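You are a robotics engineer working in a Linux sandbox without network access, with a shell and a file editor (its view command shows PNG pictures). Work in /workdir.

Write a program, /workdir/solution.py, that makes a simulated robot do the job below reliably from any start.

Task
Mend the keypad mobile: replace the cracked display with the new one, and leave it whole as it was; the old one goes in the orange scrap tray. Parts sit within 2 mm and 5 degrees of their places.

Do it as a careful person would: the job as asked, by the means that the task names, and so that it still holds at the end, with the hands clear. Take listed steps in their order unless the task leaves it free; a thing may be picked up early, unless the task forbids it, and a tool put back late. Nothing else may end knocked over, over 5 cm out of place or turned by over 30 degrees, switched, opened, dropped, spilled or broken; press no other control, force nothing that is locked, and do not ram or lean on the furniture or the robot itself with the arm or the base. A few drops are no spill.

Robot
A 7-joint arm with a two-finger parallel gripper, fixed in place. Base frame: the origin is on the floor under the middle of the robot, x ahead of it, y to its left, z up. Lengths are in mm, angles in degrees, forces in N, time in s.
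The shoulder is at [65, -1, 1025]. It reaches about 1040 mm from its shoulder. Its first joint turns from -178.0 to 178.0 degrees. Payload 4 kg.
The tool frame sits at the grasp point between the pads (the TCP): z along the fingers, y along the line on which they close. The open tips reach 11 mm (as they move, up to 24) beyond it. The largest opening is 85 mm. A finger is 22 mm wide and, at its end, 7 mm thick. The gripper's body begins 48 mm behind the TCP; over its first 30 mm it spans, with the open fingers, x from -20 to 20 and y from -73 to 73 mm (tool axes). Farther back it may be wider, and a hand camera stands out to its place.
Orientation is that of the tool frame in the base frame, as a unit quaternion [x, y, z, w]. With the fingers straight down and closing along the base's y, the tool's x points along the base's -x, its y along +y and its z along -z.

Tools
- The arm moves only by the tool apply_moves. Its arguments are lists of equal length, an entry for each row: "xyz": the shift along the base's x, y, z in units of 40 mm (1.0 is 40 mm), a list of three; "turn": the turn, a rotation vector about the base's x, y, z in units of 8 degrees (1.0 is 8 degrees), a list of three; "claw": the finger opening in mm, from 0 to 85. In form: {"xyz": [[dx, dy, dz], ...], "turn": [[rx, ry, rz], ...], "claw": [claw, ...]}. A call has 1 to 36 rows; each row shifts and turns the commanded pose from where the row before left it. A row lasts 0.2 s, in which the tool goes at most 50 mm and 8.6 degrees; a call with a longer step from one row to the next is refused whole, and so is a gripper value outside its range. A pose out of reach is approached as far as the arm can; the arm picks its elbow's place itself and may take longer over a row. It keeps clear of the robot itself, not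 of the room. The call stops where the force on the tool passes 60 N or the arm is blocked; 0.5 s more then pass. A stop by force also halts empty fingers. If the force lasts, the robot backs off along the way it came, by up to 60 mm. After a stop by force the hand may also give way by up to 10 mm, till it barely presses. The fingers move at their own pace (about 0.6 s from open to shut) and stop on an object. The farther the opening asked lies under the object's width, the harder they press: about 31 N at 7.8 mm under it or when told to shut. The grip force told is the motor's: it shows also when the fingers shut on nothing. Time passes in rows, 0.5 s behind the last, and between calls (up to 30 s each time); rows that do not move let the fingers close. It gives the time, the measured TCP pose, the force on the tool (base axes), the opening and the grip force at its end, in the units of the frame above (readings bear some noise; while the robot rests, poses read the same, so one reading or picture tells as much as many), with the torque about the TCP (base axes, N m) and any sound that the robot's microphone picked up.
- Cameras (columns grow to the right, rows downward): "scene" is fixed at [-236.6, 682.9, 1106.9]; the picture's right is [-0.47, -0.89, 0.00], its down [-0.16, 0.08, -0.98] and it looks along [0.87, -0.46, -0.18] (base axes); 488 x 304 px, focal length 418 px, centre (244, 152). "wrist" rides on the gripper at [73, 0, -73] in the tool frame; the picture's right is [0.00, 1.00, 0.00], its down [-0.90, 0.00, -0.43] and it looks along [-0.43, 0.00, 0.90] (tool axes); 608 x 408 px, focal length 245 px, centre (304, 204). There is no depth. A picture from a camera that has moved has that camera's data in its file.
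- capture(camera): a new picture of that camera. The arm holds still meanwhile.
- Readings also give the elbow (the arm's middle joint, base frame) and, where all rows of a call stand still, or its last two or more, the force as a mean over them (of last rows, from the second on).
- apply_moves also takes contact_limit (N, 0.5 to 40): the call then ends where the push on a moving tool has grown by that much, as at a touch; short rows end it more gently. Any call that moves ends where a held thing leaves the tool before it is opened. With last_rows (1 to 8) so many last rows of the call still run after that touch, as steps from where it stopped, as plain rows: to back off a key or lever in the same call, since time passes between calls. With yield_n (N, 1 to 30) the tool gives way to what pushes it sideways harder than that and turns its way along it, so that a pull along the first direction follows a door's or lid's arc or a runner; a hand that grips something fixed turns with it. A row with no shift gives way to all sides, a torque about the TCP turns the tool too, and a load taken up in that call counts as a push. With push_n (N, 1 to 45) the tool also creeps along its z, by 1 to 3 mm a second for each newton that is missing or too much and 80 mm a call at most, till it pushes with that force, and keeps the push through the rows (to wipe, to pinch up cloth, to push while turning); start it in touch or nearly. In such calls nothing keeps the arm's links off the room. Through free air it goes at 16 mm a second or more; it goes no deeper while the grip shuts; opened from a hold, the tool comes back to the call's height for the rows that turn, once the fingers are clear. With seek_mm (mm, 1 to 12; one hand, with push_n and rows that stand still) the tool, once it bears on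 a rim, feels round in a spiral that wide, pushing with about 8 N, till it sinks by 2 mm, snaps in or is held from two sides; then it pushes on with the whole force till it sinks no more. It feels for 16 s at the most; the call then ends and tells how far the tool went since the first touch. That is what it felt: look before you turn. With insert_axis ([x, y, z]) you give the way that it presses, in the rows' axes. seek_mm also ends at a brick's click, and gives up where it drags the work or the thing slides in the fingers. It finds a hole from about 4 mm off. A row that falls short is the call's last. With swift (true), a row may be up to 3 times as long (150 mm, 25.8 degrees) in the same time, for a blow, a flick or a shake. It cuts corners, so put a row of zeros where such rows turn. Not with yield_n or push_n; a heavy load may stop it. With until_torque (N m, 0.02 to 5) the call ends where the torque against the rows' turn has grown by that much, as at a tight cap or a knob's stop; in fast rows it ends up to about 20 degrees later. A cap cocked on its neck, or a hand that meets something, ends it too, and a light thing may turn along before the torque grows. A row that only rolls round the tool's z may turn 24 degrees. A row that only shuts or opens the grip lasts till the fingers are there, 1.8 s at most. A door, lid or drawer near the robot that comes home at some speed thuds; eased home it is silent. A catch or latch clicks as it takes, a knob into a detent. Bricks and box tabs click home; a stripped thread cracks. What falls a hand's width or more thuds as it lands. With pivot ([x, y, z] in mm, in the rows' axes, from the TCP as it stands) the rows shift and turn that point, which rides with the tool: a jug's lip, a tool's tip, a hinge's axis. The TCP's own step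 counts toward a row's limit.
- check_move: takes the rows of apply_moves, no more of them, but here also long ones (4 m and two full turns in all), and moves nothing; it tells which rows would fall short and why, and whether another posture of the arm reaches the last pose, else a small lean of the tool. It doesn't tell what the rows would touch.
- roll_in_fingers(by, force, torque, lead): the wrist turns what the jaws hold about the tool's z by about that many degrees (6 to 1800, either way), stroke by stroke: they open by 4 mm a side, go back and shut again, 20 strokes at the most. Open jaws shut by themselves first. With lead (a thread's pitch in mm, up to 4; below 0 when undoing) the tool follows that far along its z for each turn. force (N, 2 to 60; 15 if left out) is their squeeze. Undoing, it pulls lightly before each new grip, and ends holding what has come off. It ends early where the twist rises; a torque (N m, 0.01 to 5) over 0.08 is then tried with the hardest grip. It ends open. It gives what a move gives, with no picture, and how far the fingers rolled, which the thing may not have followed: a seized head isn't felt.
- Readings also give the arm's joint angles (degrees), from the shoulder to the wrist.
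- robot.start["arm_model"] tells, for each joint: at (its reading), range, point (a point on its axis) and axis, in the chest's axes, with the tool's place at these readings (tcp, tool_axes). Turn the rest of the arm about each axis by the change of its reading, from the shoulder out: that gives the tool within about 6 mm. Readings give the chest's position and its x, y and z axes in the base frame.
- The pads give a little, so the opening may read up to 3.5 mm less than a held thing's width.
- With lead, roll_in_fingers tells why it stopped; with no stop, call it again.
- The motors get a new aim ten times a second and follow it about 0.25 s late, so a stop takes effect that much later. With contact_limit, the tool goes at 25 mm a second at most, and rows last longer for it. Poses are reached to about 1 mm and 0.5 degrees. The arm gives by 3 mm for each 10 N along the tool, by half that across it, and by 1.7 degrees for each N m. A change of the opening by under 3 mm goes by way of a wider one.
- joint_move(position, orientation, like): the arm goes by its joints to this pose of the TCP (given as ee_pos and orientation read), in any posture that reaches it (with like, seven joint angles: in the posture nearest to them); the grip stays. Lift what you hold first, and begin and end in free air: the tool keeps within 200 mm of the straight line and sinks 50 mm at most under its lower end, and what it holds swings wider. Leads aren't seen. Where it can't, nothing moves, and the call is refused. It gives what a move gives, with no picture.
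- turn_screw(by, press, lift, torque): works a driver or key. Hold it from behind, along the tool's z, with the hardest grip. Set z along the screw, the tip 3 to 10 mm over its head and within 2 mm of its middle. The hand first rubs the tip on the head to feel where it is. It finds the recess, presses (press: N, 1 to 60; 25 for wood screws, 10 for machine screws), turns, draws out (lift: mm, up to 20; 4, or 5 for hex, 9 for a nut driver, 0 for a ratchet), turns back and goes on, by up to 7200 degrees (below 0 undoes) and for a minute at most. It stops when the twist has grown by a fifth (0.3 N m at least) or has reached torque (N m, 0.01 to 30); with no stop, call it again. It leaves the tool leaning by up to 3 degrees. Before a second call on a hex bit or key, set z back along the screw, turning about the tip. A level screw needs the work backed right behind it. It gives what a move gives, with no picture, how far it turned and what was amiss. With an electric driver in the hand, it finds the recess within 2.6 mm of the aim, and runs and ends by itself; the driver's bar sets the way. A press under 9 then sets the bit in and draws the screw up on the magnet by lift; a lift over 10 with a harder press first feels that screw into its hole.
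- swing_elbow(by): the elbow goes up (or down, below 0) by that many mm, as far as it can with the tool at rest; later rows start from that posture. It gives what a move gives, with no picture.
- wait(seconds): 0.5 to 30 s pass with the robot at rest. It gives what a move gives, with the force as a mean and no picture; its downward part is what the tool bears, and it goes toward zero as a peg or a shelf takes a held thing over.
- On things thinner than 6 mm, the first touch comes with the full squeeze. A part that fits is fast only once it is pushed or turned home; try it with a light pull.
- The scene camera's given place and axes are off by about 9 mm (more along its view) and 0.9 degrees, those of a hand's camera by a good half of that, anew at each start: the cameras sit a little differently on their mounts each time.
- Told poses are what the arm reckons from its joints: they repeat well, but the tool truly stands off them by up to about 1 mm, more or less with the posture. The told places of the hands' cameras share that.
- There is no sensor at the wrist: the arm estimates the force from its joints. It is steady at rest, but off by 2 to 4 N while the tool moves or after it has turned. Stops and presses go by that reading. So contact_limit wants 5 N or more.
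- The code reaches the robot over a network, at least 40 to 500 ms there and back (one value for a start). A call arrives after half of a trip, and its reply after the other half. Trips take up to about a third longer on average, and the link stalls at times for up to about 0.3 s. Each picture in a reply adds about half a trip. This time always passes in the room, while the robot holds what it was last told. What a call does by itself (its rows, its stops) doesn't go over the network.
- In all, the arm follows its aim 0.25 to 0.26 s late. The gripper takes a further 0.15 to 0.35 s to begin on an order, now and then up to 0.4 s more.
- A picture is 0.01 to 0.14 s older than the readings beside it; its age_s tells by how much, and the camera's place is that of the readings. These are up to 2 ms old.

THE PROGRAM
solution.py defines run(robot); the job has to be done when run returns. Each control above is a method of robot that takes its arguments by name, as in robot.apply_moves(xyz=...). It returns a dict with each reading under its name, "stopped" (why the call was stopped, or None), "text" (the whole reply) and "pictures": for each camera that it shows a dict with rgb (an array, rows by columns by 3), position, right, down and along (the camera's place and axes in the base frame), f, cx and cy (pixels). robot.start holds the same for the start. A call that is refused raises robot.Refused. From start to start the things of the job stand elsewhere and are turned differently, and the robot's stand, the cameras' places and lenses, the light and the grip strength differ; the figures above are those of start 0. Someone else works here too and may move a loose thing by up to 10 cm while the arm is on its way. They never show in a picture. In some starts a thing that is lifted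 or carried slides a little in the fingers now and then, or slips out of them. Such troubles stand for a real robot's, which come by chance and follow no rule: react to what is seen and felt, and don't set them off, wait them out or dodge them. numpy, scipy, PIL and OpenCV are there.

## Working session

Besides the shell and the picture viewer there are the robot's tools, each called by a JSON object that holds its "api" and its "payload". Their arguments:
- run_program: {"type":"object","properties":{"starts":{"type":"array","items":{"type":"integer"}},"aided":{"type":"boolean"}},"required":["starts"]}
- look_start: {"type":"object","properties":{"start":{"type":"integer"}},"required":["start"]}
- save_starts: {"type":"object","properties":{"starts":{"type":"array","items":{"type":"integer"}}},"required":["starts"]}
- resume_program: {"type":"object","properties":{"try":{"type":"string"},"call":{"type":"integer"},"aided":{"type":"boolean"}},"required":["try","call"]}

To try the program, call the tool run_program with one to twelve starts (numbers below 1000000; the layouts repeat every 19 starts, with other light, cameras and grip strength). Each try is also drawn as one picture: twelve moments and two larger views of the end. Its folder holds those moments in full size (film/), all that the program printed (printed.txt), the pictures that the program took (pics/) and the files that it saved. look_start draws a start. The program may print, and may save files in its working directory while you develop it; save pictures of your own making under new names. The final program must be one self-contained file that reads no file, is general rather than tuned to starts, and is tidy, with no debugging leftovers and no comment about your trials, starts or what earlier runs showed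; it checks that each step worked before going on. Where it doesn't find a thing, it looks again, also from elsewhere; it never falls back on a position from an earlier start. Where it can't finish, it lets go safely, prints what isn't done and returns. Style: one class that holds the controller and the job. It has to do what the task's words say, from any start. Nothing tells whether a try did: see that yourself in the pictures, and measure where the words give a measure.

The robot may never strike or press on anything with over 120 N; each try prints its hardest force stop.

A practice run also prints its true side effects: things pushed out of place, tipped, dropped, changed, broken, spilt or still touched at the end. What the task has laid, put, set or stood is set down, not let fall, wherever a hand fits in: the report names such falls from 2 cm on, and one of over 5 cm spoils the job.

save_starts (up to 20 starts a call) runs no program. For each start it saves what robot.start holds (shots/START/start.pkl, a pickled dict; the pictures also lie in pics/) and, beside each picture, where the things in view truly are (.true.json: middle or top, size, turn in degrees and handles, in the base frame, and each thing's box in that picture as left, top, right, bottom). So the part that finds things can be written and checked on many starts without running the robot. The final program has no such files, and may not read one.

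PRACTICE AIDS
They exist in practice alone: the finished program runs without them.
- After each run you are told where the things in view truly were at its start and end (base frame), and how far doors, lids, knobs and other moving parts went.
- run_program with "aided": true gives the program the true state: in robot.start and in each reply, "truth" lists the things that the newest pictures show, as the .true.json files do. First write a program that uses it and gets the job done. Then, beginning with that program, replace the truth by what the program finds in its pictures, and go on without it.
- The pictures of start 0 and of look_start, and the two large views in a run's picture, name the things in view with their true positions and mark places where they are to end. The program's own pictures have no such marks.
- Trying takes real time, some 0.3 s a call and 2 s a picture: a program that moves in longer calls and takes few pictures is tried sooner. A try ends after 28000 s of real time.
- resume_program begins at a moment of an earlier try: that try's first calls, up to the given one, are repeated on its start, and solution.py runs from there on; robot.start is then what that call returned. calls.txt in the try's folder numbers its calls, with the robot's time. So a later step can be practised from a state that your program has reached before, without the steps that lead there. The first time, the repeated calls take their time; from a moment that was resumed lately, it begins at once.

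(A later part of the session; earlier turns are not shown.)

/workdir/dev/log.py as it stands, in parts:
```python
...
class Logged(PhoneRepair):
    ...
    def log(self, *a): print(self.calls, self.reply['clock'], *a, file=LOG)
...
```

{"api": "run_program", "payload": {"starts": [0,2,5,6,7,8,9,10], "aided": true}}

```text
start 0: the program ran to its end; ended at 297 s after 275 calls; force stops 0; side effects: none; picture: runs/012_start0/film.png
truly, at the start (base frame, mm): new display middle [605.0, 236.0, 815.0], turned -57.0 degrees; keypad phone middle [506.0, 392.0, 821.0], turned -45.0 degrees; black keypad middle [486.0, 412.0, 827.0], turned -45.0 degrees; red front cover middle [506.0, 392.0, 827.0], turned -45.0 degrees; cracked display middle [524.0, 374.0, 826.0], turned -45.0 degrees
truly, at the end (base frame, mm): new display middle [524.0, 374.0, 826.0], turned -45.0 degrees; keypad phone middle [506.0, 392.0, 821.0], turned -45.0 degrees; black keypad middle [486.0, 412.0, 827.0], turned -45.0 degrees; red front cover middle [506.0, 392.0, 827.0], turned -45.0 degrees; keypad phone leaflet middle [618.0, 505.0, 933.0], turned -45.0 degrees; display rest middle [605.0, 236.0, 806.0], turned -57.0 degrees; orange scrap tray middle [717.0, 179.0, 811.0], turned -45.0 degrees; screen warmer middle [785.0, 629.0, 839.0], turned 135.0 degrees
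truly, parts that move: glass cleaner trigger turns from 0 (shut) to 20 (open) degrees: -0 at the start, -0 to -0 on the way, -0 at the end
The display is replaced and the phone is closed.

start 2: the program ran to its end; ended at 459 s after 365 calls; force stops 0; side effects: none; picture: runs/012_start2/film.png
truly, at the start (base frame, mm): new display middle [663.0, 361.0, 815.0], turned -40.0 degrees; keypad phone middle [541.0, 499.0, 821.0], turned -45.0 degrees; black keypad middle [522.0, 518.0, 827.0], turned -45.0 degrees; red front cover middle [541.0, 499.0, 827.0], turned -45.0 degrees; cracked display middle [559.0, 480.0, 826.0], turned -45.0 degrees; scrap top [750.0, 283.0, 804.0], turned -45.0 degrees
truly, at the end (base frame, mm): new display middle [559.0, 480.0, 826.0], turned -45.0 degrees; keypad phone middle [541.0, 499.0, 821.0], turned -45.0 degrees; black keypad middle [522.0, 518.0, 827.0], turned -45.0 degrees; red front cover middle [541.0, 499.0, 827.0], turned -45.0 degrees; cracked display middle [755.0, 289.0, 806.0], turned -46.0 degrees; scrap top [753.0, 286.0, 804.0], turned -45.0 degrees; keypad phone leaflet middle [626.0, 631.0, 933.0], turned -45.0 degrees; display rest middle [663.0, 361.0, 806.0], turned -40.0 degrees; orange scrap tray middle [753.0, 286.0, 811.0], turned -45.0 degrees; screen warmer middle [820.0, 735.0, 839.0], turned 135.0 degrees
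truly, parts that move: glass cleaner trigger turns from 0 (shut) to 20 (open) degrees: -0 at the start, -0 to -0 on the way, -0 at the end
The display is replaced and the phone is closed.

start 5: the program ran to its end; ended at 400 s after 297 calls; force stops 0; side effects: none; picture: runs/012_start5/film.png
truly, at the start (base frame, mm): new display middle [571.0, 270.0, 815.0], turned -48.0 degrees; keypad phone middle [435.0, 392.0, 821.0], turned -45.0 degrees; black keypad middle [416.0, 412.0, 827.0], turned -45.0 degrees; red front cover middle [435.0, 392.0, 827.0], turned -45.0 degrees; cracked display middle [453.0, 374.0, 826.0], turned -45.0 degrees; scrap top [643.0, 177.0, 804.0], turned -45.0 degrees; display rest middle [571.0, 270.0, 806.0], turned -48.0 degrees; orange scrap tray middle [643.0, 177.0, 811.0], turned -45.0 degrees
truly, at the end (base frame, mm): new display middle [453.0, 374.0, 826.0], turned -45.0 degrees; keypad phone middle [435.0, 392.0, 821.0], turned -45.0 degrees; black keypad middle [416.0, 412.0, 827.0], turned -45.0 degrees; red front cover middle [435.0, 392.0, 827.0], turned -45.0 degrees; cracked display middle [642.0, 179.0, 806.0], turned -45.0 degrees; scrap top [643.0, 176.0, 804.0], turned -45.0 degrees; keypad phone leaflet middle [547.0, 505.0, 933.0], turned -45.0 degrees; display rest middle [571.0, 270.0, 806.0], turned -48.0 degrees; orange scrap tray middle [643.0, 176.0, 811.0], turned -45.0 degrees; screen warmer middle [714.0, 629.0, 839.0], turned 135.0 degrees
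truly, parts that move: glass cleaner trigger turns from 0 (shut) to 20 (open) degrees: -0 at the start, -0 to -0 on the way, -0 at the end
The display is replaced and the phone is closed.

start 6: the program ran to its end; ended at 229 s after 220 calls; force stops 0; side effects: none; picture: runs/012_start6/film.png
truly, at the start (base frame, mm): new display middle [510.0, 180.0, 815.0], turned -41.0 degrees; keypad phone middle [435.0, 322.0, 821.0], turned -45.0 degrees; black keypad middle [416.0, 341.0, 827.0], turned -45.0 degrees; red front cover middle [435.0, 322.0, 827.0], turned -45.0 degrees; cracked display middle [453.0, 303.0, 826.0], turned -45.0 degrees; scrap top [643.0, 106.0, 804.0], turned -45.0 degrees; display rest middle [510.0, 180.0, 806.0], turned -41.0 degrees; orange scrap tray middle [643.0, 106.0, 811.0], turned -45.0 degrees
truly, at the end (base frame, mm): new display middle [453.0, 303.0, 826.0], turned -45.0 degrees; keypad phone middle [435.0, 322.0, 821.0], turned -45.0 degrees; black keypad middle [416.0, 341.0, 827.0], turned -45.0 degrees; red front cover middle [435.0, 322.0, 827.0], turned -45.0 degrees; cracked display middle [647.0, 110.0, 806.0], turned -41.0 degrees; scrap top [647.0, 109.0, 804.0], turned -45.0 degrees; keypad phone leaflet middle [559.0, 402.0, 933.0], turned -41.0 degrees; display rest middle [510.0, 180.0, 806.0], turned -41.0 degrees; orange scrap tray middle [647.0, 109.0, 811.0], turned -45.0 degrees; screen warmer middle [714.0, 559.0, 839.0], turned 135.0 degrees; warmer plug middle [792.0, 269.0, 844.0], turned 135.0 degrees; warmer cord middle [824.0, 370.0, 817.0]
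The display is replaced and the phone is closed.

start 7: the program ran to its end; ended at 297 s after 239 calls; force stops 0; side effects: none; picture: runs/012_start7/film.png
truly, at the start (base frame, mm): new display middle [557.0, 363.0, 815.0], turned -38.0 degrees; keypad phone middle [470.0, 499.0, 821.0], turned -45.0 degrees; black keypad middle [451.0, 518.0, 827.0], turned -45.0 degrees; red front cover middle [470.0, 499.0, 827.0], turned -45.0 degrees; cracked display middle [489.0, 480.0, 826.0], turned -45.0 degrees; scrap top [679.0, 283.0, 804.0], turned -45.0 degrees; display rest middle [557.0, 363.0, 806.0], turned -38.0 degrees; orange scrap tray middle [679.0, 283.0, 811.0], turned -45.0 degrees
truly, at the end (base frame, mm): new display middle [489.0, 480.0, 826.0], turned -45.0 degrees; keypad phone middle [470.0, 499.0, 821.0], turned -45.0 degrees; black keypad middle [451.0, 518.0, 827.0], turned -45.0 degrees; red front cover middle [470.0, 499.0, 827.0], turned -45.0 degrees; cracked display middle [679.0, 285.0, 806.0], turned -45.0 degrees; scrap top [681.0, 285.0, 804.0], turned -45.0 degrees; keypad phone leaflet middle [582.0, 611.0, 933.0], turned -45.0 degrees; display rest middle [557.0, 363.0, 806.0], turned -38.0 degrees; orange scrap tray middle [681.0, 285.0, 811.0], turned -45.0 degrees; warmer plug middle [827.0, 445.0, 844.0], turned 135.0 degrees
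truly, parts that move: glass cleaner trigger turns from 0 (shut) to 20 (open) degrees: -0 at the start, -0 to -0 on the way, -0 at the end
The display is replaced and the phone is closed.

start 8: the program ran to its end; ended at 776 s after 605 calls; force stops 0; side effects: none; picture: runs/012_start8/film.png
truly, at the start (base frame, mm): new display middle [485.0, 356.0, 815.0], turned -57.0 degrees; keypad phone middle [400.0, 499.0, 821.0], turned -45.0 degrees; black keypad middle [380.0, 518.0, 827.0], turned -45.0 degrees; red front cover middle [400.0, 499.0, 827.0], turned -45.0 degrees; cracked display middle [418.0, 480.0, 826.0], turned -45.0 degrees; scrap top [608.0, 283.0, 804.0], turned -45.0 degrees; display rest middle [485.0, 356.0, 806.0], turned -57.0 degrees; keypad phone leaflet middle [507.0, 604.0, 933.0], turned -47.0 degrees; orange scrap tray middle [608.0, 283.0, 811.0], turned -45.0 degrees
truly, at the end (base frame, mm): new display middle [418.0, 480.0, 826.0], turned -45.0 degrees; keypad phone middle [400.0, 499.0, 821.0], turned -45.0 degrees; black keypad middle [380.0, 518.0, 827.0], turned -45.0 degrees; steel screen frame middle [443.0, 435.0, 815.0], turned 4.0 degrees; red front cover middle [279.0, 591.0, 803.0], turned -45.0 degrees; cracked display middle [606.0, 283.0, 806.0], turned -45.0 degrees; scrap top [606.0, 282.0, 804.0], turned -45.0 degrees; keypad phone leaflet middle [507.0, 604.0, 933.0], turned -47.0 degrees; display rest middle [485.0, 356.0, 806.0], turned -57.0 degrees; orange scrap tray middle [606.0, 282.0, 811.0], turned -45.0 degrees; warmer plug middle [757.0, 445.0, 844.0], turned 135.0 degrees; screen warmer middle [679.0, 735.0, 839.0], turned 135.0 degrees; warmer cord middle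 [789.0, 547.0, 817.0]
Stopped: the frame could not be brought to its place. Not done: snap the frame on, snap the cover on.

start 9: the program ran to its end; ended at 234 s after 241 calls; force stops 0; side effects: none; picture: runs/012_start9/film.png
truly, at the start (base frame, mm): new display middle [449.0, 253.0, 815.0], turned -34.0 degrees; keypad phone middle [364.0, 392.0, 821.0], turned -45.0 degrees; black keypad middle [345.0, 412.0, 827.0], turned -45.0 degrees; red front cover middle [364.0, 392.0, 827.0], turned -45.0 degrees; cracked display middle [383.0, 374.0, 826.0], turned -45.0 degrees; scrap top [573.0, 177.0, 804.0], turned -45.0 degrees; keypad phone leaflet middle [476.0, 505.0, 933.0], turned -45.0 degrees
truly, at the end (base frame, mm): new display middle [383.0, 374.0, 826.0], turned -45.0 degrees; keypad phone middle [364.0, 392.0, 821.0], turned -45.0 degrees; black keypad middle [345.0, 412.0, 827.0], turned -45.0 degrees; red front cover middle [364.0, 392.0, 827.0], turned -45.0 degrees; cracked display middle [572.0, 178.0, 806.0], turned -47.0 degrees; scrap top [575.0, 178.0, 804.0], turned -45.0 degrees; keypad phone leaflet middle [476.0, 505.0, 933.0], turned -45.0 degrees; display rest middle [449.0, 253.0, 806.0], turned -34.0 degrees; orange scrap tray middle [575.0, 178.0, 811.0], turned -45.0 degrees; screen warmer middle [643.0, 629.0, 839.0], turned 135.0 degrees; warmer plug middle [721.0, 339.0, 844.0], turned 135.0 degrees; warmer cord middle [753.0, 441.0, 817.0]
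The display is replaced and the phone is closed.

start 10: the program ran to its end; ended at 238 s after 229 calls; force stops 0; side effects: none; picture: runs/012_start10/film.png
truly, at the start (base frame, mm): new display middle [533.0, 409.0, 815.0], turned -24.0 degrees; keypad phone middle [435.0, 534.0, 821.0], turned -45.0 degrees; black keypad middle [416.0, 553.0, 827.0], turned -45.0 degrees; red front cover middle [435.0, 534.0, 827.0], turned -45.0 degrees; cracked display middle [453.0, 515.0, 826.0], turned -45.0 degrees; scrap top [643.0, 318.0, 804.0], turned -45.0 degrees; display rest middle [533.0, 409.0, 806.0], turned -24.0 degrees; keypad phone leaflet middle [547.0, 646.0, 933.0], turned -45.0 degrees; orange scrap tray middle [643.0, 318.0, 811.0], turned -45.0 degrees
truly, at the end (base frame, mm): new display middle [453.0, 516.0, 826.0], turned -45.0 degrees; keypad phone middle [435.0, 534.0, 821.0], turned -45.0 degrees; black keypad middle [416.0, 553.0, 827.0], turned -45.0 degrees; red front cover middle [435.0, 534.0, 827.0], turned -45.0 degrees; cracked display middle [643.0, 320.0, 806.0], turned -45.0 degrees; scrap top [643.0, 318.0, 804.0], turned -45.0 degrees; keypad phone leaflet middle [547.0, 646.0, 933.0], turned -45.0 degrees; display rest middle [533.0, 409.0, 806.0], turned -24.0 degrees; orange scrap tray middle [643.0, 318.0, 811.0], turned -45.0 degrees; screen warmer middle [714.0, 771.0, 839.0], turned 135.0 degrees
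truly, parts that move: glass cleaner trigger turns from 0 (shut) to 20 (open) degrees: -0 at the start, -0 to -0 on the way, -0 at the end
The display is replaced and the phone is closed.
```

```bash
cd /workdir; cat > dev/sum.sh <<'E'
#!/bin/bash
# brief event list of a run
for r in "$@"; do echo "== $r"; grep -E "PICK|MAKE_FAST|heard|left the|out of reach|-> None" $r/log.txt | sed -E 's/ +\. ([a-z_\/]+) \[([^]]*)\] F \[[^]]*\]/ \1/; s/ +/ /g' | cut -c1-${W:-110}; done
E
chmod +x dev/sum.sh; dev/sum.sh runs/012_start{0,2,5,8}
```

```text
== runs/012_start0
47 53.2 pick w 47.4 29.6 heard: pop
49 54.1 PICK cover -> True
75 82.4 pick/grip w 37.4 14.8 heard: pop
79 86.5 PICK frame -> True
107 119.5 PICK cracked display -> True
137 151.6 PICK new display -> True
164 177.4 PICK new display -> True
185 195.5 MAKE_FAST frame -> False
192 204.8 PICK frame -> False
197 208.3 DETECT frame -> None score [0.31] 74
205 215.5 MAKE_FAST frame -> False
215 228.2 pick/rise w 31.4 0.0 stopped in row 4: the held thing left the tool; the commanded pose is now the m
215 228.2 PICK frame -> False
220 232.5 MAKE_FAST frame -> False
232 245.9 PICK frame -> True
240 258.4 snap_on/wiggle w 36.6 16.1 heard: snap
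247 265.2 MAKE_FAST frame -> True
251 268.9 MAKE_FAST cover -> False
260 280.1 PICK cover -> True
267 289.3 snap_on w 47.4 15.0 heard: snap
274 296.0 MAKE_FAST cover -> True
== runs/012_start2
49 69.8 pick w 46.9 43.4 heard: pop
51 70.9 PICK cover -> True
78 110.2 pick w 36.7 43.8 heard: pop
80 111.2 PICK frame -> True
106 145.5 PICK cracked display -> True
137 186.1 PICK new display -> True
163 218.2 PICK new display -> True
190 247.6 PICK new display -> True
218 277.3 PICK new display -> True
242 304.9 pick/grip w 29.7 0.1 stopped in row 2: the held thing left the tool; the commanded pose is now the m
243 306.5 PICK new display -> False
258 322.6 PICK new display -> True
276 341.1 MAKE_FAST frame -> False
282 350.2 pick/grip w 32.3 0.0 stopped in row 2: the held thing left the tool; the commanded pose is now the m
283 351.8 PICK frame -> False
288 356.4 MAKE_FAST frame -> False
297 368.5 PICK frame -> True
308 387.4 snap_on/wiggle w 36.7 25.9 heard: snap
309 389.6 snap_on/release/grip w 42.0 0.0 heard: pop
315 395.6 MAKE_FAST frame -> False
324 406.5 PICK frame -> True
330 414.4 snap_on w 36.7 26.7 heard: snap
337 422.2 MAKE_FAST frame -> True
341 425.9 MAKE_FAST cover -> False
351 439.2 PICK cover -> True
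357 449.4 snap_on w 46.9 26.2 heard: snap
364 457.3 MAKE_FAST cover -> True
== runs/012_start5
50 72.0 pick w 47.2 24.7 heard: pop
52 73.1 PICK cover -> True
78 110.5 pick w 36.8 12.3 heard: pop
80 111.6 PICK frame -> True
106 148.8 PICK cracked display -> True
136 189.7 PICK new display -> True
165 226.7 PICK new display -> True
195 262.5 PICK new display -> True
212 282.4 MAKE_FAST frame -> False
224 299.9 PICK frame -> False
229 304.5 DETECT frame -> None score [0.27] 74
237 314.5 MAKE_FAST frame -> False
247 329.0 PICK frame -> True
256 344.4 snap_on w 37.1 14.8 heard: snap
263 353.1 MAKE_FAST frame -> True
267 357.5 MAKE_FAST cover -> False
281 376.4 PICK cover -> True
289 389.1 snap_on w 47.2 12.2 heard: snap
296 397.6 MAKE_FAST cover -> True
== runs/012_start8
49 65.6 pick w 47.3 22.6 heard: pop
51 66.7 PICK cover -> True
76 99.1 pick/grip w 37.2 13.6 heard: pop
80 103.7 PICK frame -> True
81 107.5 set_down/carry/travel w 26.5 0.1 stopped in row 12: the held thing left the tool; the commanded pose 
92 122.1 DETECT frame -> None score [0.36] 74
110 145.9 PICK frame -> True
136 178.2 PICK cracked display -> True
166 215.9 PICK new display -> True
182 233.9 MAKE_FAST frame -> False
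192 247.2 PICK frame -> True
226 294.2 MAKE_FAST frame -> False
237 307.3 PICK frame -> True
271 352.5 MAKE_FAST frame -> False
281 364.5 PICK frame -> True
320 415.6 MAKE_FAST frame -> False
330 429.6 PICK frame -> True
350 457.0 MAKE_FAST frame -> False
359 468.5 PICK frame -> True
398 518.0 MAKE_FAST frame -> False
412 534.4 PICK frame -> True
444 579.4 MAKE_FAST frame -> False
458 595.4 PICK frame -> True
497 644.3 MAKE_FAST frame -> False
506 656.5 PICK frame -> False
522 674.3 MAKE_FAST frame -> False
532 687.8 PICK frame -> False
547 704.8 MAKE_FAST frame -> False
555 715.2 PICK frame -> False
571 733.8 MAKE_FAST frame -> False
581 746.3 pick/grip w 33.5 0.5 stopped in row 2: the held thing left the tool; the commanded pose is now the m
582 747.7 PICK frame -> False
597 764.6 MAKE_FAST frame -> False
604 774.1 PICK frame -> False
```

```bash
cd /workdir && cat > dev/seg.sh <<'E'
#!/bin/bash
# seg.sh run from to [grep -v pattern]
awk -v a=$2 -v b=$3 '$1>=a && $1<=b' $1/log.txt | grep -vE "${4:-XXXX}" | sed -E 's/^([0-9]+) [0-9.]+ +\.? ?/\1 /; s/ +/ /g; s/\[ /[/g' | cut -c1-${W:-150}
E
chmod +x dev/seg.sh; for s in 0 2 5 8 6 7 9 10; do echo == $s; dev/seg.sh runs/012_start$s 130 280 | grep -E "TRUE new|DETECT new|lay_in_seat/release/grip" | grep -vE "83[0-9].0, 84"; done
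```

```text
== 0
137 TRUE new [181.3 -39.0 42.9] yaw -12.0 tilt 0 [840.0, 844.0]
148 lay_in_seat/release/grip [26.9 0.1 48.9 -0.2 0.3 0.1] F [-0.4 0.5 1.4] w 39.2 0.1
152 TRUE new [27.7 0.4 26.9] yaw 0.0 tilt 1 [824.0, 829.0]
154 DETECT new display -> [27.1 0.2 28.0 0.6 -2.2 -0.3] score [0.85] 2
175 lay_in_seat/release/grip [26.0 0.5 49.9 -0.1 0.1 0.0] F [-2.2 -0.4 -0.1] w 39.2 0.2
179 TRUE new [26.2 0.4 26.9] yaw 0.0 tilt 0 [824.0, 827.0]
181 DETECT new display -> [26.3 0.4 27.3 0.5 -1.2 0.0] score [0.89] 2
== 2
137 TRUE new [183.8 -12.2 41.8] yaw 5.0 tilt 0 [840.0, 844.0]
148 lay_in_seat/release/grip [25.0 -0.0 48.7 0.3 -0.6 -0.6] F [0.1 -1.0 -0.3] w 39.2 0.1
152 TRUE new [26.2 -0.3 25.8] yaw 0.0 tilt 0 [824.0, 827.0]
154 DETECT new display -> [25.4 -0.0 29.0 0.1 -0.4 -0.0] score [0.78] 2
170 lay_in_seat/release/grip [26.9 -0.4 48.4 0.3 -0.2 0.4] F [-0.7 -0.8 0.2] w 38.7 0.2
174 TRUE new [27.6 -0.3 25.8] yaw 0.0 tilt 1 [824.0, 829.0]
176 DETECT new display -> [26.8 -0.4 28.7 0.9 -1.8 0.5] score [0.78] 2
201 lay_in_seat/release/grip [25.5 -0.5 48.6 0.5 0.7 0.1] F [1.3 0.2 0.3] w 38.7 0.0
205 TRUE new [24.7 -0.3 25.8] yaw 0.0 tilt 1 [824.0, 829.0]
207 DETECT new display -> [24.4 -0.3 28.9 0.5 0.8 0.4] score [0.84] 2
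229 lay_in_seat/release/grip [25.1 0.0 48.9 0.3 -0.5 0.6] F [0.6 -0.1 -0.5] w 39.2 0.1
233 TRUE new [26.2 -0.3 25.8] yaw 1.0 tilt 0 [824.0, 827.0]
235 DETECT new display -> [25.6 -0.0 28.2 0.9 -0.8 0.6] score [0.84] 2
246 TRUE new [25.4 7.5 25.8] yaw 0.0 tilt 2 [824.0, 829.0]
248 DETECT new display -> [25.6 7.5 28.4 2.9 -1.2 0.3] score [0.9] 74
266 lay_in_seat/release/grip [25.8 -0.5 50.4 -0.2 -0.8 0.3] F [-0.1 0.3 -1.0] w 38.7 0.0
270 TRUE new [26.2 -0.3 25.8] yaw 0.0 tilt 0 [824.0, 827.0]
272 DETECT new display -> [25.7 0.2 27.9 0.7 -0.8 -0.1] score [0.8] 2
== 5
136 TRUE new [182.2 9.2 41.5] yaw -3.0 tilt 0 [840.0, 843.0]
147 lay_in_seat/release/grip [26.8 -0.0 49.2 -0.3 0.4 0.3] F [-1.6 -0.6 0.3] w 39.2 0.0
151 TRUE new [26.6 -0.4 25.5] yaw 1.0 tilt 1 [824.0, 829.0]
153 DETECT new display -> [27.7 0.1 28.0 1.0 -2.2 1.1] score [0.84] 2
176 lay_in_seat/release/grip [27.0 -0.2 49.4 0.0 0.0 -0.0] F [1.3 -1.3 0.7] w 39.2 0.0
180 TRUE new [24.5 -1.1 25.5] yaw 0.0 tilt 0 [824.0, 827.0]
182 DETECT new display -> [25.5 -0.4 28.6 0.0 0.1 0.2] score [0.8] 2
202 lay_in_seat/release/grip [24.6 -0.4 49.8 0.0 -0.1 -0.3] F [0.8 -0.5 0.6] w 39.2 0.2
206 TRUE new [24.5 -1.1 25.5] yaw 0.0 tilt 0 [824.0, 827.0]
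208 DETECT new display -> [25.9 -0.2 27.9 0.7 -0.8 -0.0] score [0.89] 2
== 8
157 DETECT new display -> [160.9 -40.0 16.7 -0.4 -0.4 -11.8] score [0.85] 2
172 lay_in_seat/release/grip [25.1 0.3 49.3 -0.1 0.5 0.4] F [0.5 0.1 1.2] w 39.3 0.1
176 TRUE new [26.6 0.3 27.2] yaw 0.0 tilt 0 [824.0, 827.0]
178 DETECT new display -> [25.7 0.0 27.8 0.4 -0.3 -0.2] score [0.86] 2
== 6
139 DETECT new display -> [153.4 -47.1 16.8 0.2 -1.0 3.9] score [0.9] 2
156 lay_in_seat/release/grip [26.2 0.5 48.8 0.1 -0.3 -0.4] F [-1.3 -0.1 1.9] w 39.3 0.1
160 TRUE new [25.7 -0.3 26.1] yaw 0.0 tilt 0 [824.0, 827.0]
162 DETECT new display -> [26.1 0.1 27.3 1.1 -1.5 -0.1] score [0.82] 2
== 7
133 TRUE new [157.4 -33.9 43.6] yaw 7.0 tilt 1 [841.0, 845.0]
135 TRUE new [25.2 0.7 42.6] yaw 0.0 tilt 1 [840.0, 844.0]
140 lay_in_seat/release/grip [25.9 -0.2 48.8 0.0 0.3 -0.2] F [-0.1 -0.4 -0.8] w 39.5 0.0
144 TRUE new [26.6 0.7 26.6] yaw 0.0 tilt 0 [824.0, 827.0]
146 DETECT new display -> [25.8 -0.3 28.3 0.0 -0.3 -0.1] score [0.9] 2
167 lay_in_seat/release/grip [25.2 0.1 49.5 -0.1 0.5 -0.0] F [0.4 0.5 0.1] w 39.5 0.0
171 TRUE new [26.6 0.7 26.6] yaw 0.0 tilt 0 [824.0, 827.0]
173 DETECT new display -> [25.9 0.3 27.8 0.3 -0.8 0.2] score [0.83] 2
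== 9
136 TRUE new [158.8 -38.8 41.9] yaw 11.0 tilt 0 [841.0, 844.0]
144 lay_in_seat/release/grip [25.9 0.5 48.8 0.0 0.9 -0.7] F [0.5 1.1 1.8] w 39.4 0.1
148 TRUE new [26.6 0.3 25.9] yaw 0.0 tilt 0 [824.0, 827.0]
150 DETECT new display -> [25.5 -0.2 28.4 0.7 -0.7 -0.2] score [0.86] 2
168 lay_in_seat/release/grip [25.5 0.2 49.2 -0.3 -0.7 -0.1] F [-0.3 -1.1 0.8] w 39.4 0.0
172 TRUE new [26.6 0.3 25.9] yaw 0.0 tilt 0 [824.0, 827.0]
174 DETECT new display -> [26.0 -0.5 28.0 0.5 -1.3 -0.2] score [0.81] 2
== 10
134 TRUE new [157.8 -18.2 42.1] yaw 22.0 tilt 0 [841.0, 844.0]
136 TRUE new [26.2 -0.1 42.1] yaw 0.0 tilt 0 [840.0, 844.0]
145 lay_in_seat/release/grip [24.3 -0.3 48.8 0.0 0.0 -0.5] F [-0.8 -0.2 -1.0] w 39.1 0.0
149 TRUE new [26.2 -0.1 26.1] yaw 0.0 tilt 0 [824.0, 827.0]
151 DETECT new display -> [25.9 -0.2 27.5 0.4 -1.3 0.3] score [0.86] 2
195 TRUE new [25.5 0.6 26.1] yaw 0.0 tilt 0 [824.0, 827.0]
```

```bash
cd /workdir && dev/seg.sh runs/012_start0 183 215 "inspect"; echo; dev/seg.sh runs/012_start5 210 232 "inspect|descend"; echo;  dev/seg.sh runs/012_start2 274 315 "inspect|descend"
```

```text
185 DETECT frame -> [-236.9 -66.0 3.1 0.4 -0.4 -0.4] score [0.95] 2
185 MAKE_FAST frame -> False
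186 pick/travel [-238.7 -66.2 62.0 0.1 -0.5 -0.3] F [-1.3 -0.2 -0.8] w 44.4 0.0
187 pick/descend [-238.4 -66.8 27.2 -0.0 -0.5 -0.3] F [0.3 0.1 0.6] w 44.4 0.1
188 pick/descend [-237.6 -66.5 26.6 0.1 -0.5 -0.3] F [-0.2 0.5 0.0] w 44.4 0.0
189 pick/descend [-237.3 -66.4 24.2 0.1 -0.5 -0.3] F [-0.1 1.1 -0.2] w 44.4 0.2
190 pick [-237.2 -66.1 22.2 0.1 -0.5 -0.3] F [0.4 0.9 0.7] w 44.4 0.6
191 pick/grip [-237.7 -66.2 23.6 0.0 -0.4 -0.3] F [-1.2 -0.6 4.0] w 32.6 1.1
192 pick/grip [-236.7 -65.4 22.2 -0.0 -0.3 -0.4] F [-1.7 0.7 2.9] w 44.4 0.0
192 PICK frame -> False
195 TRUE frame [-265.1 0.2 1.9] yaw -6.0 tilt 0 [800.0, 803.0]
197 DETECT frame -> None score [0.31] 74
201 DETECT frame -> [-264.9 0.6 3.4 0.9 -1.3 -5.6] score [0.93] 74
205 DETECT frame -> [-264.5 0.3 2.7 0.2 -0.6 -5.5] score [0.92] 2
205 MAKE_FAST frame -> False
206 pick/travel [-266.3 -0.3 62.4 -0.1 -0.4 -5.5] F [-0.3 -0.7 0.7] w 44.4 0.2
207 pick/descend [-266.1 -0.7 26.7 -0.1 -0.4 -5.5] F [-1.1 0.7 0.5] w 44.4 0.0
208 pick/descend [-264.9 -0.3 26.0 -0.1 -0.4 -5.5] F [-0.9 1.4 -0.8] w 44.4 0.1
209 pick/descend [-264.2 0.7 23.7 -0.1 -0.4 -5.5] F [-1.0 0.1 -0.8] w 44.4 0.1
210 pick/descend [-265.4 0.2 23.9 -0.1 -0.4 -5.5] F [-0.4 1.1 -0.5] w 44.4 0.0
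211 pick/descend [-264.2 0.4 23.9 -0.1 -0.4 -5.5] F [-0.8 0.6 -0.1] w 44.4 0.0
212 pick [-264.3 0.7 22.1 -0.1 -0.4 -5.5] F [-0.4 1.4 1.1] w 44.4 0.1
213 pick/grip [-264.3 0.9 22.9 -0.0 -0.3 -5.0] F [0.5 0.4 1.8] w 37.4 14.9
214 pick [-264.3 0.2 28.9 0.1 -0.3 -5.0] F [-0.4 1.1 -1.3] w 36.6 15.0
215 pick/rise [-264.0 0.7 48.5 0.3 -0.2 -5.1] F [0.4 0.1 0.8] w 31.4 0.0 stopped in row 4: the held thing left the tool; the commanded pose is now the
215 CHECK_HOLD -> False in hand [-0.2 0.0 -20.2 0.0 0.0 0.0] score [] 0
215 PICK frame -> False

212 DETECT frame -> [-229.7 -66.3 3.2 -0.1 -0.2 -0.2] score [0.88] 2
212 MAKE_FAST frame -> False
213 pick/travel [-229.1 -66.4 63.0 0.0 -0.1 -0.3] F [-0.1 0.4 1.0] w 44.4 0.2
222 pick [-230.6 -66.4 21.9 0.0 -0.1 -0.3] F [0.6 -1.1 0.7] w 44.4 0.0
223 pick/grip [-230.6 -66.2 23.4 0.1 0.0 -0.1] F [1.0 -3.3 3.4] w 32.9 0.5
224 pick/grip [-230.5 -66.3 23.4 0.0 -0.1 -0.3] F [1.6 -1.5 -0.6] w 44.4 0.0
224 PICK frame -> False
227 TRUE frame [-291.7 -53.4 0.5] yaw -4.0 tilt 0 [800.0, 803.0]
229 DETECT frame -> None score [0.27] 74

276 DETECT frame -> [-230.2 -66.5 2.5 0.7 -1.0 0.2] score [0.91] 2
276 MAKE_FAST frame -> False
277 pick/travel [-231.1 -66.8 62.4 0.4 -1.2 0.4] F [-1.3 -0.1 0.0] w 44.0 0.1
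281 pick [-231.1 -66.5 22.3 0.4 -1.2 -0.1] F [1.0 0.8 1.4] w 44.0 0.3
282 pick/grip [-231.6 -66.5 25.5 1.1 -1.1 -0.0] F [1.6 0.8 0.4] w 32.3 0.0 stopped in row 2: the held thing left the tool; the commanded pose is now t
283 pick/grip [-231.3 -66.3 24.6 1.0 -0.9 0.0] F [1.2 0.4 -0.2] w 44.4 0.1
283 PICK frame -> False
286 TRUE frame [-230.5 -60.7 0.8] yaw 0.0 tilt 0 [800.0, 803.0]
288 DETECT frame -> [-231.0 -64.7 3.4 -0.6 -0.4 -0.2] score [0.65] 2
288 MAKE_FAST frame -> False
289 pick/travel [-231.1 -64.3 62.5 -0.6 0.1 0.0] F [1.5 -0.2 -1.5] w 44.4 0.1
293 pick [-231.0 -64.0 22.9 -0.4 -0.4 -0.6] F [-0.6 1.2 3.0] w 44.4 0.8
294 pick/grip [-231.0 -64.3 23.2 -0.6 0.1 -0.3] F [0.2 1.3 3.7] w 36.7 25.9
295 pick [-231.2 -64.5 28.8 -0.6 0.1 -0.3] F [-0.4 1.7 0.9] w 36.7 26.1
296 pick/rise [-231.2 -64.8 63.2 -0.6 0.1 -0.3] F [-0.4 -0.4 0.7] w 36.7 25.7
297 TRUE frame [-230.5 -64.9 40.8] yaw 0.0 tilt 1 [840.0, 843.0]
297 CHECK_HOLD -> True in hand [0.1 0.3 -19.8 0.0 0.0 0.0] score [0.87] 46
297 PICK frame -> True
298 snap_on/carry/travel [25.6 1.0 62.7 -0.1 0.3 -0.2] F [0.0 -0.3 1.0] w 36.7 25.5
299 TRUE frame [26.9 0.4 40.8] yaw 0.0 tilt 0 [840.0, 843.0]
299 CHECK_HOLD -> True in hand [1.0 0.1 -19.8 0.0 -0.4 -0.5] score [0.76] 46
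304 snap_on [25.2 0.4 50.2 0.1 0.4 0.1] F [0.1 -0.8 7.4] w 36.7 25.4
305 snap_on [25.0 0.4 50.2 0.1 0.3 0.1] F [0.4 -1.7 8.8] w 36.7 26.0
306 snap_on/wiggle [24.9 0.5 50.1 0.1 0.3 0.1] F [0.0 -1.4 9.2] w 36.7 26.2
307 snap_on [24.9 0.5 50.0 0.1 0.3 0.1] F [0.1 -1.8 10.4] w 36.7 26.1
308 snap_on/wiggle [24.9 0.0 49.5 0.7 0.4 0.4] F [0.9 -5.2 10.8] w 36.7 25.9 heard: snap
309 snap_on/release/grip [24.9 -0.0 49.5 0.8 0.4 0.2] F [0.6 0.1 0.0] w 42.0 0.0 heard: pop
310 snap_on/release [25.7 1.2 57.7 0.6 0.9 0.3] F [-0.6 -0.0 -1.1] w 42.0 0.0
313 TRUE new [26.9 0.4 25.8] yaw 0.0 tilt 0 [824.0, 827.0]
313 TRUE frame [26.2 -0.3 27.8] yaw -1.0 tilt 0 [827.0, 830.0]
315 DETECT frame -> [25.8 -0.2 30.5 0.3 0.2 -0.5] score [0.75] 2
315 MAKE_FAST frame -> False
```

```bash
cd /workdir && dev/seg.sh runs/012_start8 180 272 "inspect|descend"; dev/seg.sh runs/012_start8 272 620 | grep -E "TRUE|DETECT|CHECK" | cut -c1-100; for s in 0 2 5 6 7 8 9 10; do grep -E "pick/grip" runs/012_start$s/log.txt | head -4 | awk '{printf "%s/%s ", $(NF-1), $NF}' | sed 's/heard:\/pop/pop/'; grep -E "DETECT (cover|frame|cracked)" runs/012_start$s/log.txt | grep -E "\[ ?(2[56]\.|-?0\.)" | head -3 | sed -E 's/.*-> (\[[^]]*\]).*/\1/; s/ +/ /g' | tr '\n' ' '; echo; done
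```

```text
182 DETECT frame -> [-218.1 -65.3 0.9 -1.4 0.6 -1.0] score [0.75] 2
182 MAKE_FAST frame -> False
183 pick/travel [-218.3 -65.3 63.0 -1.5 0.7 -1.2] F [1.0 1.3 0.0] w 44.5 0.1
188 pick [-217.4 -64.1 22.2 -1.1 0.6 -1.2] F [-0.4 -0.2 7.0] w 44.7 0.6
189 pick/grip [-217.0 -62.4 23.5 -0.8 0.9 -1.3] F [-1.2 2.6 7.5] w 36.9 14.8
190 pick [-217.1 -65.8 25.6 -1.4 0.8 -1.2] F [-1.3 0.3 0.6] w 36.9 14.8
191 pick/rise [-217.7 -65.8 63.0 -1.3 1.0 -1.2] F [-1.1 -0.9 -0.2] w 36.9 14.9
192 TRUE frame [-218.6 -65.9 42.2] yaw -2.0 tilt 179 [839.0, 843.0]
192 TRUE cover [-150.1 -19.8 4.2] yaw 0.0 tilt 0 [800.0, 806.0]
192 CHECK_HOLD -> True in hand [-0.7 0.4 -22.6 0.0 0.2 -0.4] score [0.78] 46
192 PICK frame -> True
193 snap_on/carry/travel [25.1 0.0 62.5 -0.2 0.2 -0.1] F [-1.0 -0.4 1.2] w 36.9 15.3
194 TRUE frame [25.2 0.3 42.2] yaw 0.0 tilt 179 [839.0, 842.0]
194 CHECK_HOLD -> True in hand [0.8 0.3 -25.3 0.3 5.2 -0.0] score [0.8] 46
201 snap_on [23.6 -0.0 51.1 -0.4 -4.8 -0.2] F [0.4 -1.7 4.7] w 36.9 15.8
202 snap_on [23.6 -0.1 50.7 -0.3 -4.7 -0.2] F [0.8 -0.5 5.6] w 36.9 15.7
203 snap_on/wiggle [23.0 0.3 50.3 -0.3 -4.6 -0.2] F [-0.8 -0.1 4.6] w 36.9 15.4
204 snap_on [22.9 0.6 49.9 -0.1 -5.0 0.1] F [0.0 -1.7 6.3] w 36.9 15.5
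205 snap_on/wiggle [23.4 0.7 50.0 -0.2 -4.9 0.1] F [1.4 -0.6 6.2] w 36.9 13.7
206 snap_on [23.4 0.7 50.0 -0.2 -4.9 0.1] F [1.5 -1.8 7.8] w 36.9 13.7
207 snap_on/wiggle [24.1 1.2 49.8 -0.3 -5.1 0.1] F [0.6 -1.9 7.6] w 36.9 13.3
208 snap_on/release/grip [24.2 1.0 49.8 -0.3 -5.1 0.1] F [-0.1 -1.3 0.0] w 42.4 0.0
209 snap_on/release [22.8 0.8 57.8 -0.3 -5.1 0.1] F [0.6 -0.6 -0.4] w 42.4 0.1
212 TRUE frame [25.9 2.4 30.2] yaw 0.0 tilt 180 [827.0, 830.0]
214 DETECT frame -> [26.0 1.6 27.2 -4.2 -0.1 -0.4] score [0.76] 2
215 make_fast/travel [24.4 0.0 62.9 0.1 0.1 -0.2] F [0.4 0.0 -1.4] w 28.9 0.1
221 make_fast [26.3 0.8 53.8 0.3 0.2 -0.2] F [-0.1 -2.7 13.7] w 29.1 1.0
224 TRUE frame [26.6 1.7 30.2] yaw 0.0 tilt 180 [827.0, 830.0]
226 DETECT frame -> [25.6 1.4 28.3 -2.5 1.6 -0.3] score [0.73] 2
226 MAKE_FAST frame -> False
227 pick/travel [24.5 1.5 63.2 -2.4 1.9 -0.6] F [0.0 -0.1 1.2] w 43.7 0.0
233 pick [25.8 1.9 46.7 -2.4 1.9 -0.6] F [-0.2 0.4 0.4] w 43.9 1.0
234 pick/grip [26.2 2.7 48.4 -2.6 1.7 -0.3] F [0.2 -0.6 3.5] w 37.2 14.2
235 pick [26.1 2.6 54.4 -2.6 1.5 -0.3] F [-0.1 -0.1 -0.2] w 37.2 13.3
236 pick/rise [26.3 2.2 62.9 -2.6 1.5 -0.4] F [0.6 -0.4 0.9] w 37.2 13.7
237 TRUE frame [26.6 1.7 44.2] yaw 0.0 tilt 180 [842.0, 845.0]
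237 CHECK_HOLD -> True in hand [0.9 0.1 -21.2 1.2 -7.3 -0.6] score [0.76] 46
237 PICK frame -> True
238 snap_on/carry/travel [26.4 0.0 63.5 -1.1 7.4 0.2] F [1.0 0.0 0.3] w 37.2 13.4
239 TRUE frame [23.8 0.3 45.2] yaw 0.0 tilt 174 [840.0, 848.0]
239 CHECK_HOLD -> True in hand [2.1 -0.1 -23.6 1.9 -6.3 -0.1] score [0.78] 46
248 snap_on [26.3 -0.0 50.2 -2.0 6.4 0.3] F [-0.1 -0.3 3.0] w 37.2 13.5
249 snap_on [26.2 -0.0 49.7 -2.0 6.3 0.3] F [-0.1 -0.8 5.0] w 36.9 13.9
250 snap_on/wiggle [26.5 1.0 48.9 -2.0 6.4 0.3] F [-0.1 -0.8 2.9] w 36.9 13.3
251 snap_on [26.5 1.0 48.9 -2.0 6.3 0.3] F [0.1 -1.3 4.5] w 36.9 13.7
252 snap_on/wiggle [26.0 0.5 48.8 -1.9 6.4 0.3] F [-0.3 -1.1 4.2] w 36.9 14.3
253 snap_on [26.0 0.5 48.8 -1.9 6.3 0.3] F [0.1 -2.6 7.2] w 36.9 13.4
254 snap_on/wiggle [25.8 0.9 48.7 -1.8 6.4 0.2] F [0.1 -3.4 7.0] w 36.9 13.7
255 snap_on/release/grip [25.9 0.7 48.8 -1.8 6.5 0.1] F [0.1 0.0 -1.2] w 42.4 0.0
256 snap_on/release [24.5 0.8 57.2 -1.7 6.4 0.1] F [-1.0 0.3 -1.9] w 42.4 0.1
259 TRUE frame [24.5 1.0 30.2] yaw 0.0 tilt 180 [827.0, 830.0]
261 DETECT frame -> [24.9 0.5 26.4 -3.7 1.0 -0.4] score [0.69] 2
262 make_fast/travel [23.7 0.0 62.9 -0.2 0.2 -0.3] F [-1.4 -0.4 0.0] w 29.1 0.0
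266 make_fast [25.6 1.3 53.2 0.0 0.3 0.2] F [0.6 -2.2 13.1] w 28.3 0.6
271 DETECT frame -> [24.6 1.3 27.8 -7.9 2.3 -0.4] score [0.66] 2
271 MAKE_FAST frame -> False
272 pick/travel [23.0 3.4 63.3 -8.0 2.4 -0.6] F [0.1 0.7 0.1] w 43.9 0.1
281 TRUE frame [24.5 1.0 45.2] yaw 0.0 tilt 173 [840.0, 849.0]
281 CHECK_HOLD -> True in hand [-0.5 0.2 -18.9 1.3 -6.6 -0.5] score [0.8] 46
283 TRUE frame [24.5 -0.5 45.2] yaw 0.0 tilt 179 [842.0, 846.0]
283 CHECK_HOLD -> True in hand [-0.2 0.3 -18.9 1.3 -7.1 -0.6] score [0.79] 46
303 TRUE frame [26.6 0.3 30.2] yaw 1.0 tilt 180 [827.0, 830.0]
305 DETECT frame -> [26.5 0.7 27.6 -0.9 -1.5 0.3] score [0.69] 2
318 TRUE frame [26.6 0.3 30.2] yaw 0.0 tilt 180 [827.0, 830.0]
320 DETECT frame -> [26.9 0.6 25.7 -4.2 0.5 -0.3] score [0.71] 2
330 TRUE new [25.9 1.0 27.2] yaw 0.0 tilt 0 [824.0, 827.0]
330 TRUE frame [27.3 1.0 46.2] yaw 0.0 tilt 177 [842.0, 847.0]
330 CHECK_HOLD -> True in hand [0.6 -0.3 -22.7 0.0 0.5 -0.7] score [0.76] 46
332 TRUE frame [22.4 0.2 46.2] yaw 0.0 tilt 178 [843.0, 847.0]
332 CHECK_HOLD -> True in hand [1.5 -0.6 -22.7 -0.0 0.4 -0.7] score [0.74] 46
348 TRUE frame [23.8 1.7 30.2] yaw 1.0 tilt 180 [827.0, 830.0]
350 DETECT frame -> [24.1 1.0 27.5 -8.6 3.3 0.5] score [0.65] 2
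359 TRUE new [26.6 0.3 27.2] yaw 0.0 tilt 0 [824.0, 827.0]
359 TRUE frame [24.5 1.0 45.2] yaw 1.0 tilt 173 [839.0, 849.0]
359 CHECK_HOLD -> True in hand [1.1 0.1 -18.8 1.7 -8.1 -0.3] score [0.81] 46
361 TRUE frame [22.4 0.2 45.2] yaw 0.0 tilt 178 [842.0, 847.0]
361 CHECK_HOLD -> True in hand [1.0 -0.2 -18.7 1.6 -9.8 -0.2] score [0.72] 46
381 TRUE frame [25.9 2.4 30.2] yaw 0.0 tilt 180 [827.0, 830.0]
383 DETECT frame -> [25.7 -1.0 28.8 1.7 1.4 0.6] score [0.65] 2
396 TRUE frame [25.9 5.2 30.2] yaw 0.0 tilt 180 [827.0, 830.0]
398 DETECT frame -> [25.6 4.6 29.5 -4.0 0.8 -0.3] score [0.74] 74
412 TRUE frame [26.6 4.5 45.2] yaw 0.0 tilt 179 [842.0, 846.0]
412 CHECK_HOLD -> True in hand [0.1 0.4 -19.3 0.0 -0.7 -0.6] score [0.8] 46
414 TRUE frame [23.8 0.3 44.2] yaw 0.0 tilt 177 [840.0, 845.0]
414 CHECK_HOLD -> True in hand [-0.1 0.5 -19.4 0.1 -1.4 -1.0] score [0.76] 46
431 TRUE frame [26.6 0.3 30.2] yaw 1.0 tilt 180 [827.0, 830.0]
433 DETECT frame -> [26.9 0.3 26.2 -3.1 1.0 -0.6] score [0.62] 2
442 TRUE frame [25.9 -4.7 30.2] yaw 1.0 tilt 180 [827.0, 830.0]
444 DETECT frame -> [26.7 0.2 25.4 -6.9 -0.2 -0.0] score [0.65] 2
458 TRUE frame [28.0 -2.6 45.2] yaw 0.0 tilt 177 [842.0, 847.0]
458 CHECK_HOLD -> True in hand [0.5 0.2 -20.4 2.4 -4.7 -0.5] score [0.75] 46
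460 TRUE frame [22.4 0.2 46.2] yaw 0.0 tilt 175 [841.0, 849.0]
460 CHECK_HOLD -> True in hand [1.0 0.5 -22.2 3.0 2.9 -0.1] score [0.72] 46
480 TRUE frame [24.5 1.0 30.2] yaw 0.0 tilt 180 [827.0, 830.0]
482 DETECT frame -> [24.1 0.5 28.5 -2.1 2.1 0.3] score [0.69] 2
495 TRUE frame [74.7 -13.8 16.2] yaw 49.0 tilt 149 [800.0, 830.0]
497 DETECT frame -> [27.4 1.4 27.7 0.1 0.2 -0.1] score [0.74] 74
509 TRUE frame [75.4 -14.5 16.2] yaw 49.0 tilt 149 [800.0, 830.0]
511 DETECT frame -> [27.3 1.7 27.6 0.3 -0.1 -0.5] score [0.71] 2
522 DETECT frame -> [27.4 1.7 27.6 0.2 -0.0 -0.3] score [0.72] 2
537 DETECT frame -> [27.3 1.9 27.8 -1.0 0.1 -0.3] score [0.73] 2
547 DETECT frame -> [27.5 1.5 27.5 0.6 -0.6 -0.3] score [0.65] 2
558 TRUE new [26.6 0.3 27.2] yaw -1.0 tilt 0 [824.0, 827.0]
558 TRUE frame [75.4 -14.5 16.2] yaw 49.0 tilt 150 [800.0, 830.0]
560 DETECT frame -> [27.6 1.8 27.1 0.6 -0.6 -0.5] score [0.75] 2
569 TRUE new [26.6 0.3 27.2] yaw 0.0 tilt 0 [824.0, 827.0]
569 TRUE frame [76.1 -13.8 16.2] yaw 49.0 tilt 150 [800.0, 830.0]
571 DETECT frame -> [27.6 1.5 27.5 1.3 -0.5 -0.3] score [0.76] 2
587 DETECT frame -> [28.0 1.9 27.0 0.5 -0.9 0.1] score [0.76] 2
597 DETECT frame -> [27.9 1.2 27.3 0.0 -0.3 0.1] score [0.75] 2
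47.4/15.0 47.4/29.1 pop 37.4/30.2 [ 0.0 0.1 29.5 0.0 0.1 0.0] [-153.0 -19.7 5.5 1.2 0.0 0.0] [26.4 -0.3 27.5 -0.6 -0.7 -0.1] 
46.9/24.6 46.9/43.4 36.7/29.9 36.7/43.9 [-0.4 -0.1 29.7 0.3 0.0 0.1] [-150.6 -18.9 5.4 1.2 -0.3 -0.2] [26.1 -0.0 28.1 0.6 -0.8 0.1] 
47.2/12.5 47.2/24.8 37.1/12.4 33.9/12.3 [ 0.1 -0.2 30.0 0.1 0.1 0.1] [-151.2 -20.0 5.8 0.8 0.2 0.1] [25.9 -0.4 28.9 0.6 0.0 0.3] 
46.8/10.4 46.8/21.1 pop 34.1/12.4 [ 0.0 -0.2 29.6 0.2 0.1 0.0] [-152.5 -19.4 5.5 1.1 -0.1 -0.5] [25.8 -0.1 28.9 0.7 -0.0 0.2] 
46.8/11.0 46.8/25.0 pop 36.9/25.0 [-0.1 -0.1 30.0 -0.2 0.2 0.0] [-152.4 -19.9 6.1 0.4 0.2 -0.0] [25.9 -0.1 28.3 0.1 -0.6 -0.0] 
47.3/14.1 47.3/22.2 pop 37.2/22.3 [ 0.0 0.1 29.6 0.4 -0.1 0.0] [-150.8 -19.8 5.2 1.2 -0.1 -0.1] [26.1 0.1 28.6 -0.1 -0.2 -0.0] 
46.8/17.6 46.8/30.5 36.7/21.7 33.9/18.0 [-0.2 0.0 29.7 0.7 -0.1 0.0] [-151.2 -19.3 5.9 1.3 -0.0 -0.2] [25.5 0.1 28.8 0.8 -0.3 0.2] 
46.8/21.1 46.8/42.6 36.7/21.4 36.7/42.1 [ 0.3 -0.0 29.5 0.1 -0.1 0.0] [-151.7 -19.5 5.6 1.0 0.1 -0.1] [26.5 0.5 27.2 1.3 -1.4 -0.0] 
```

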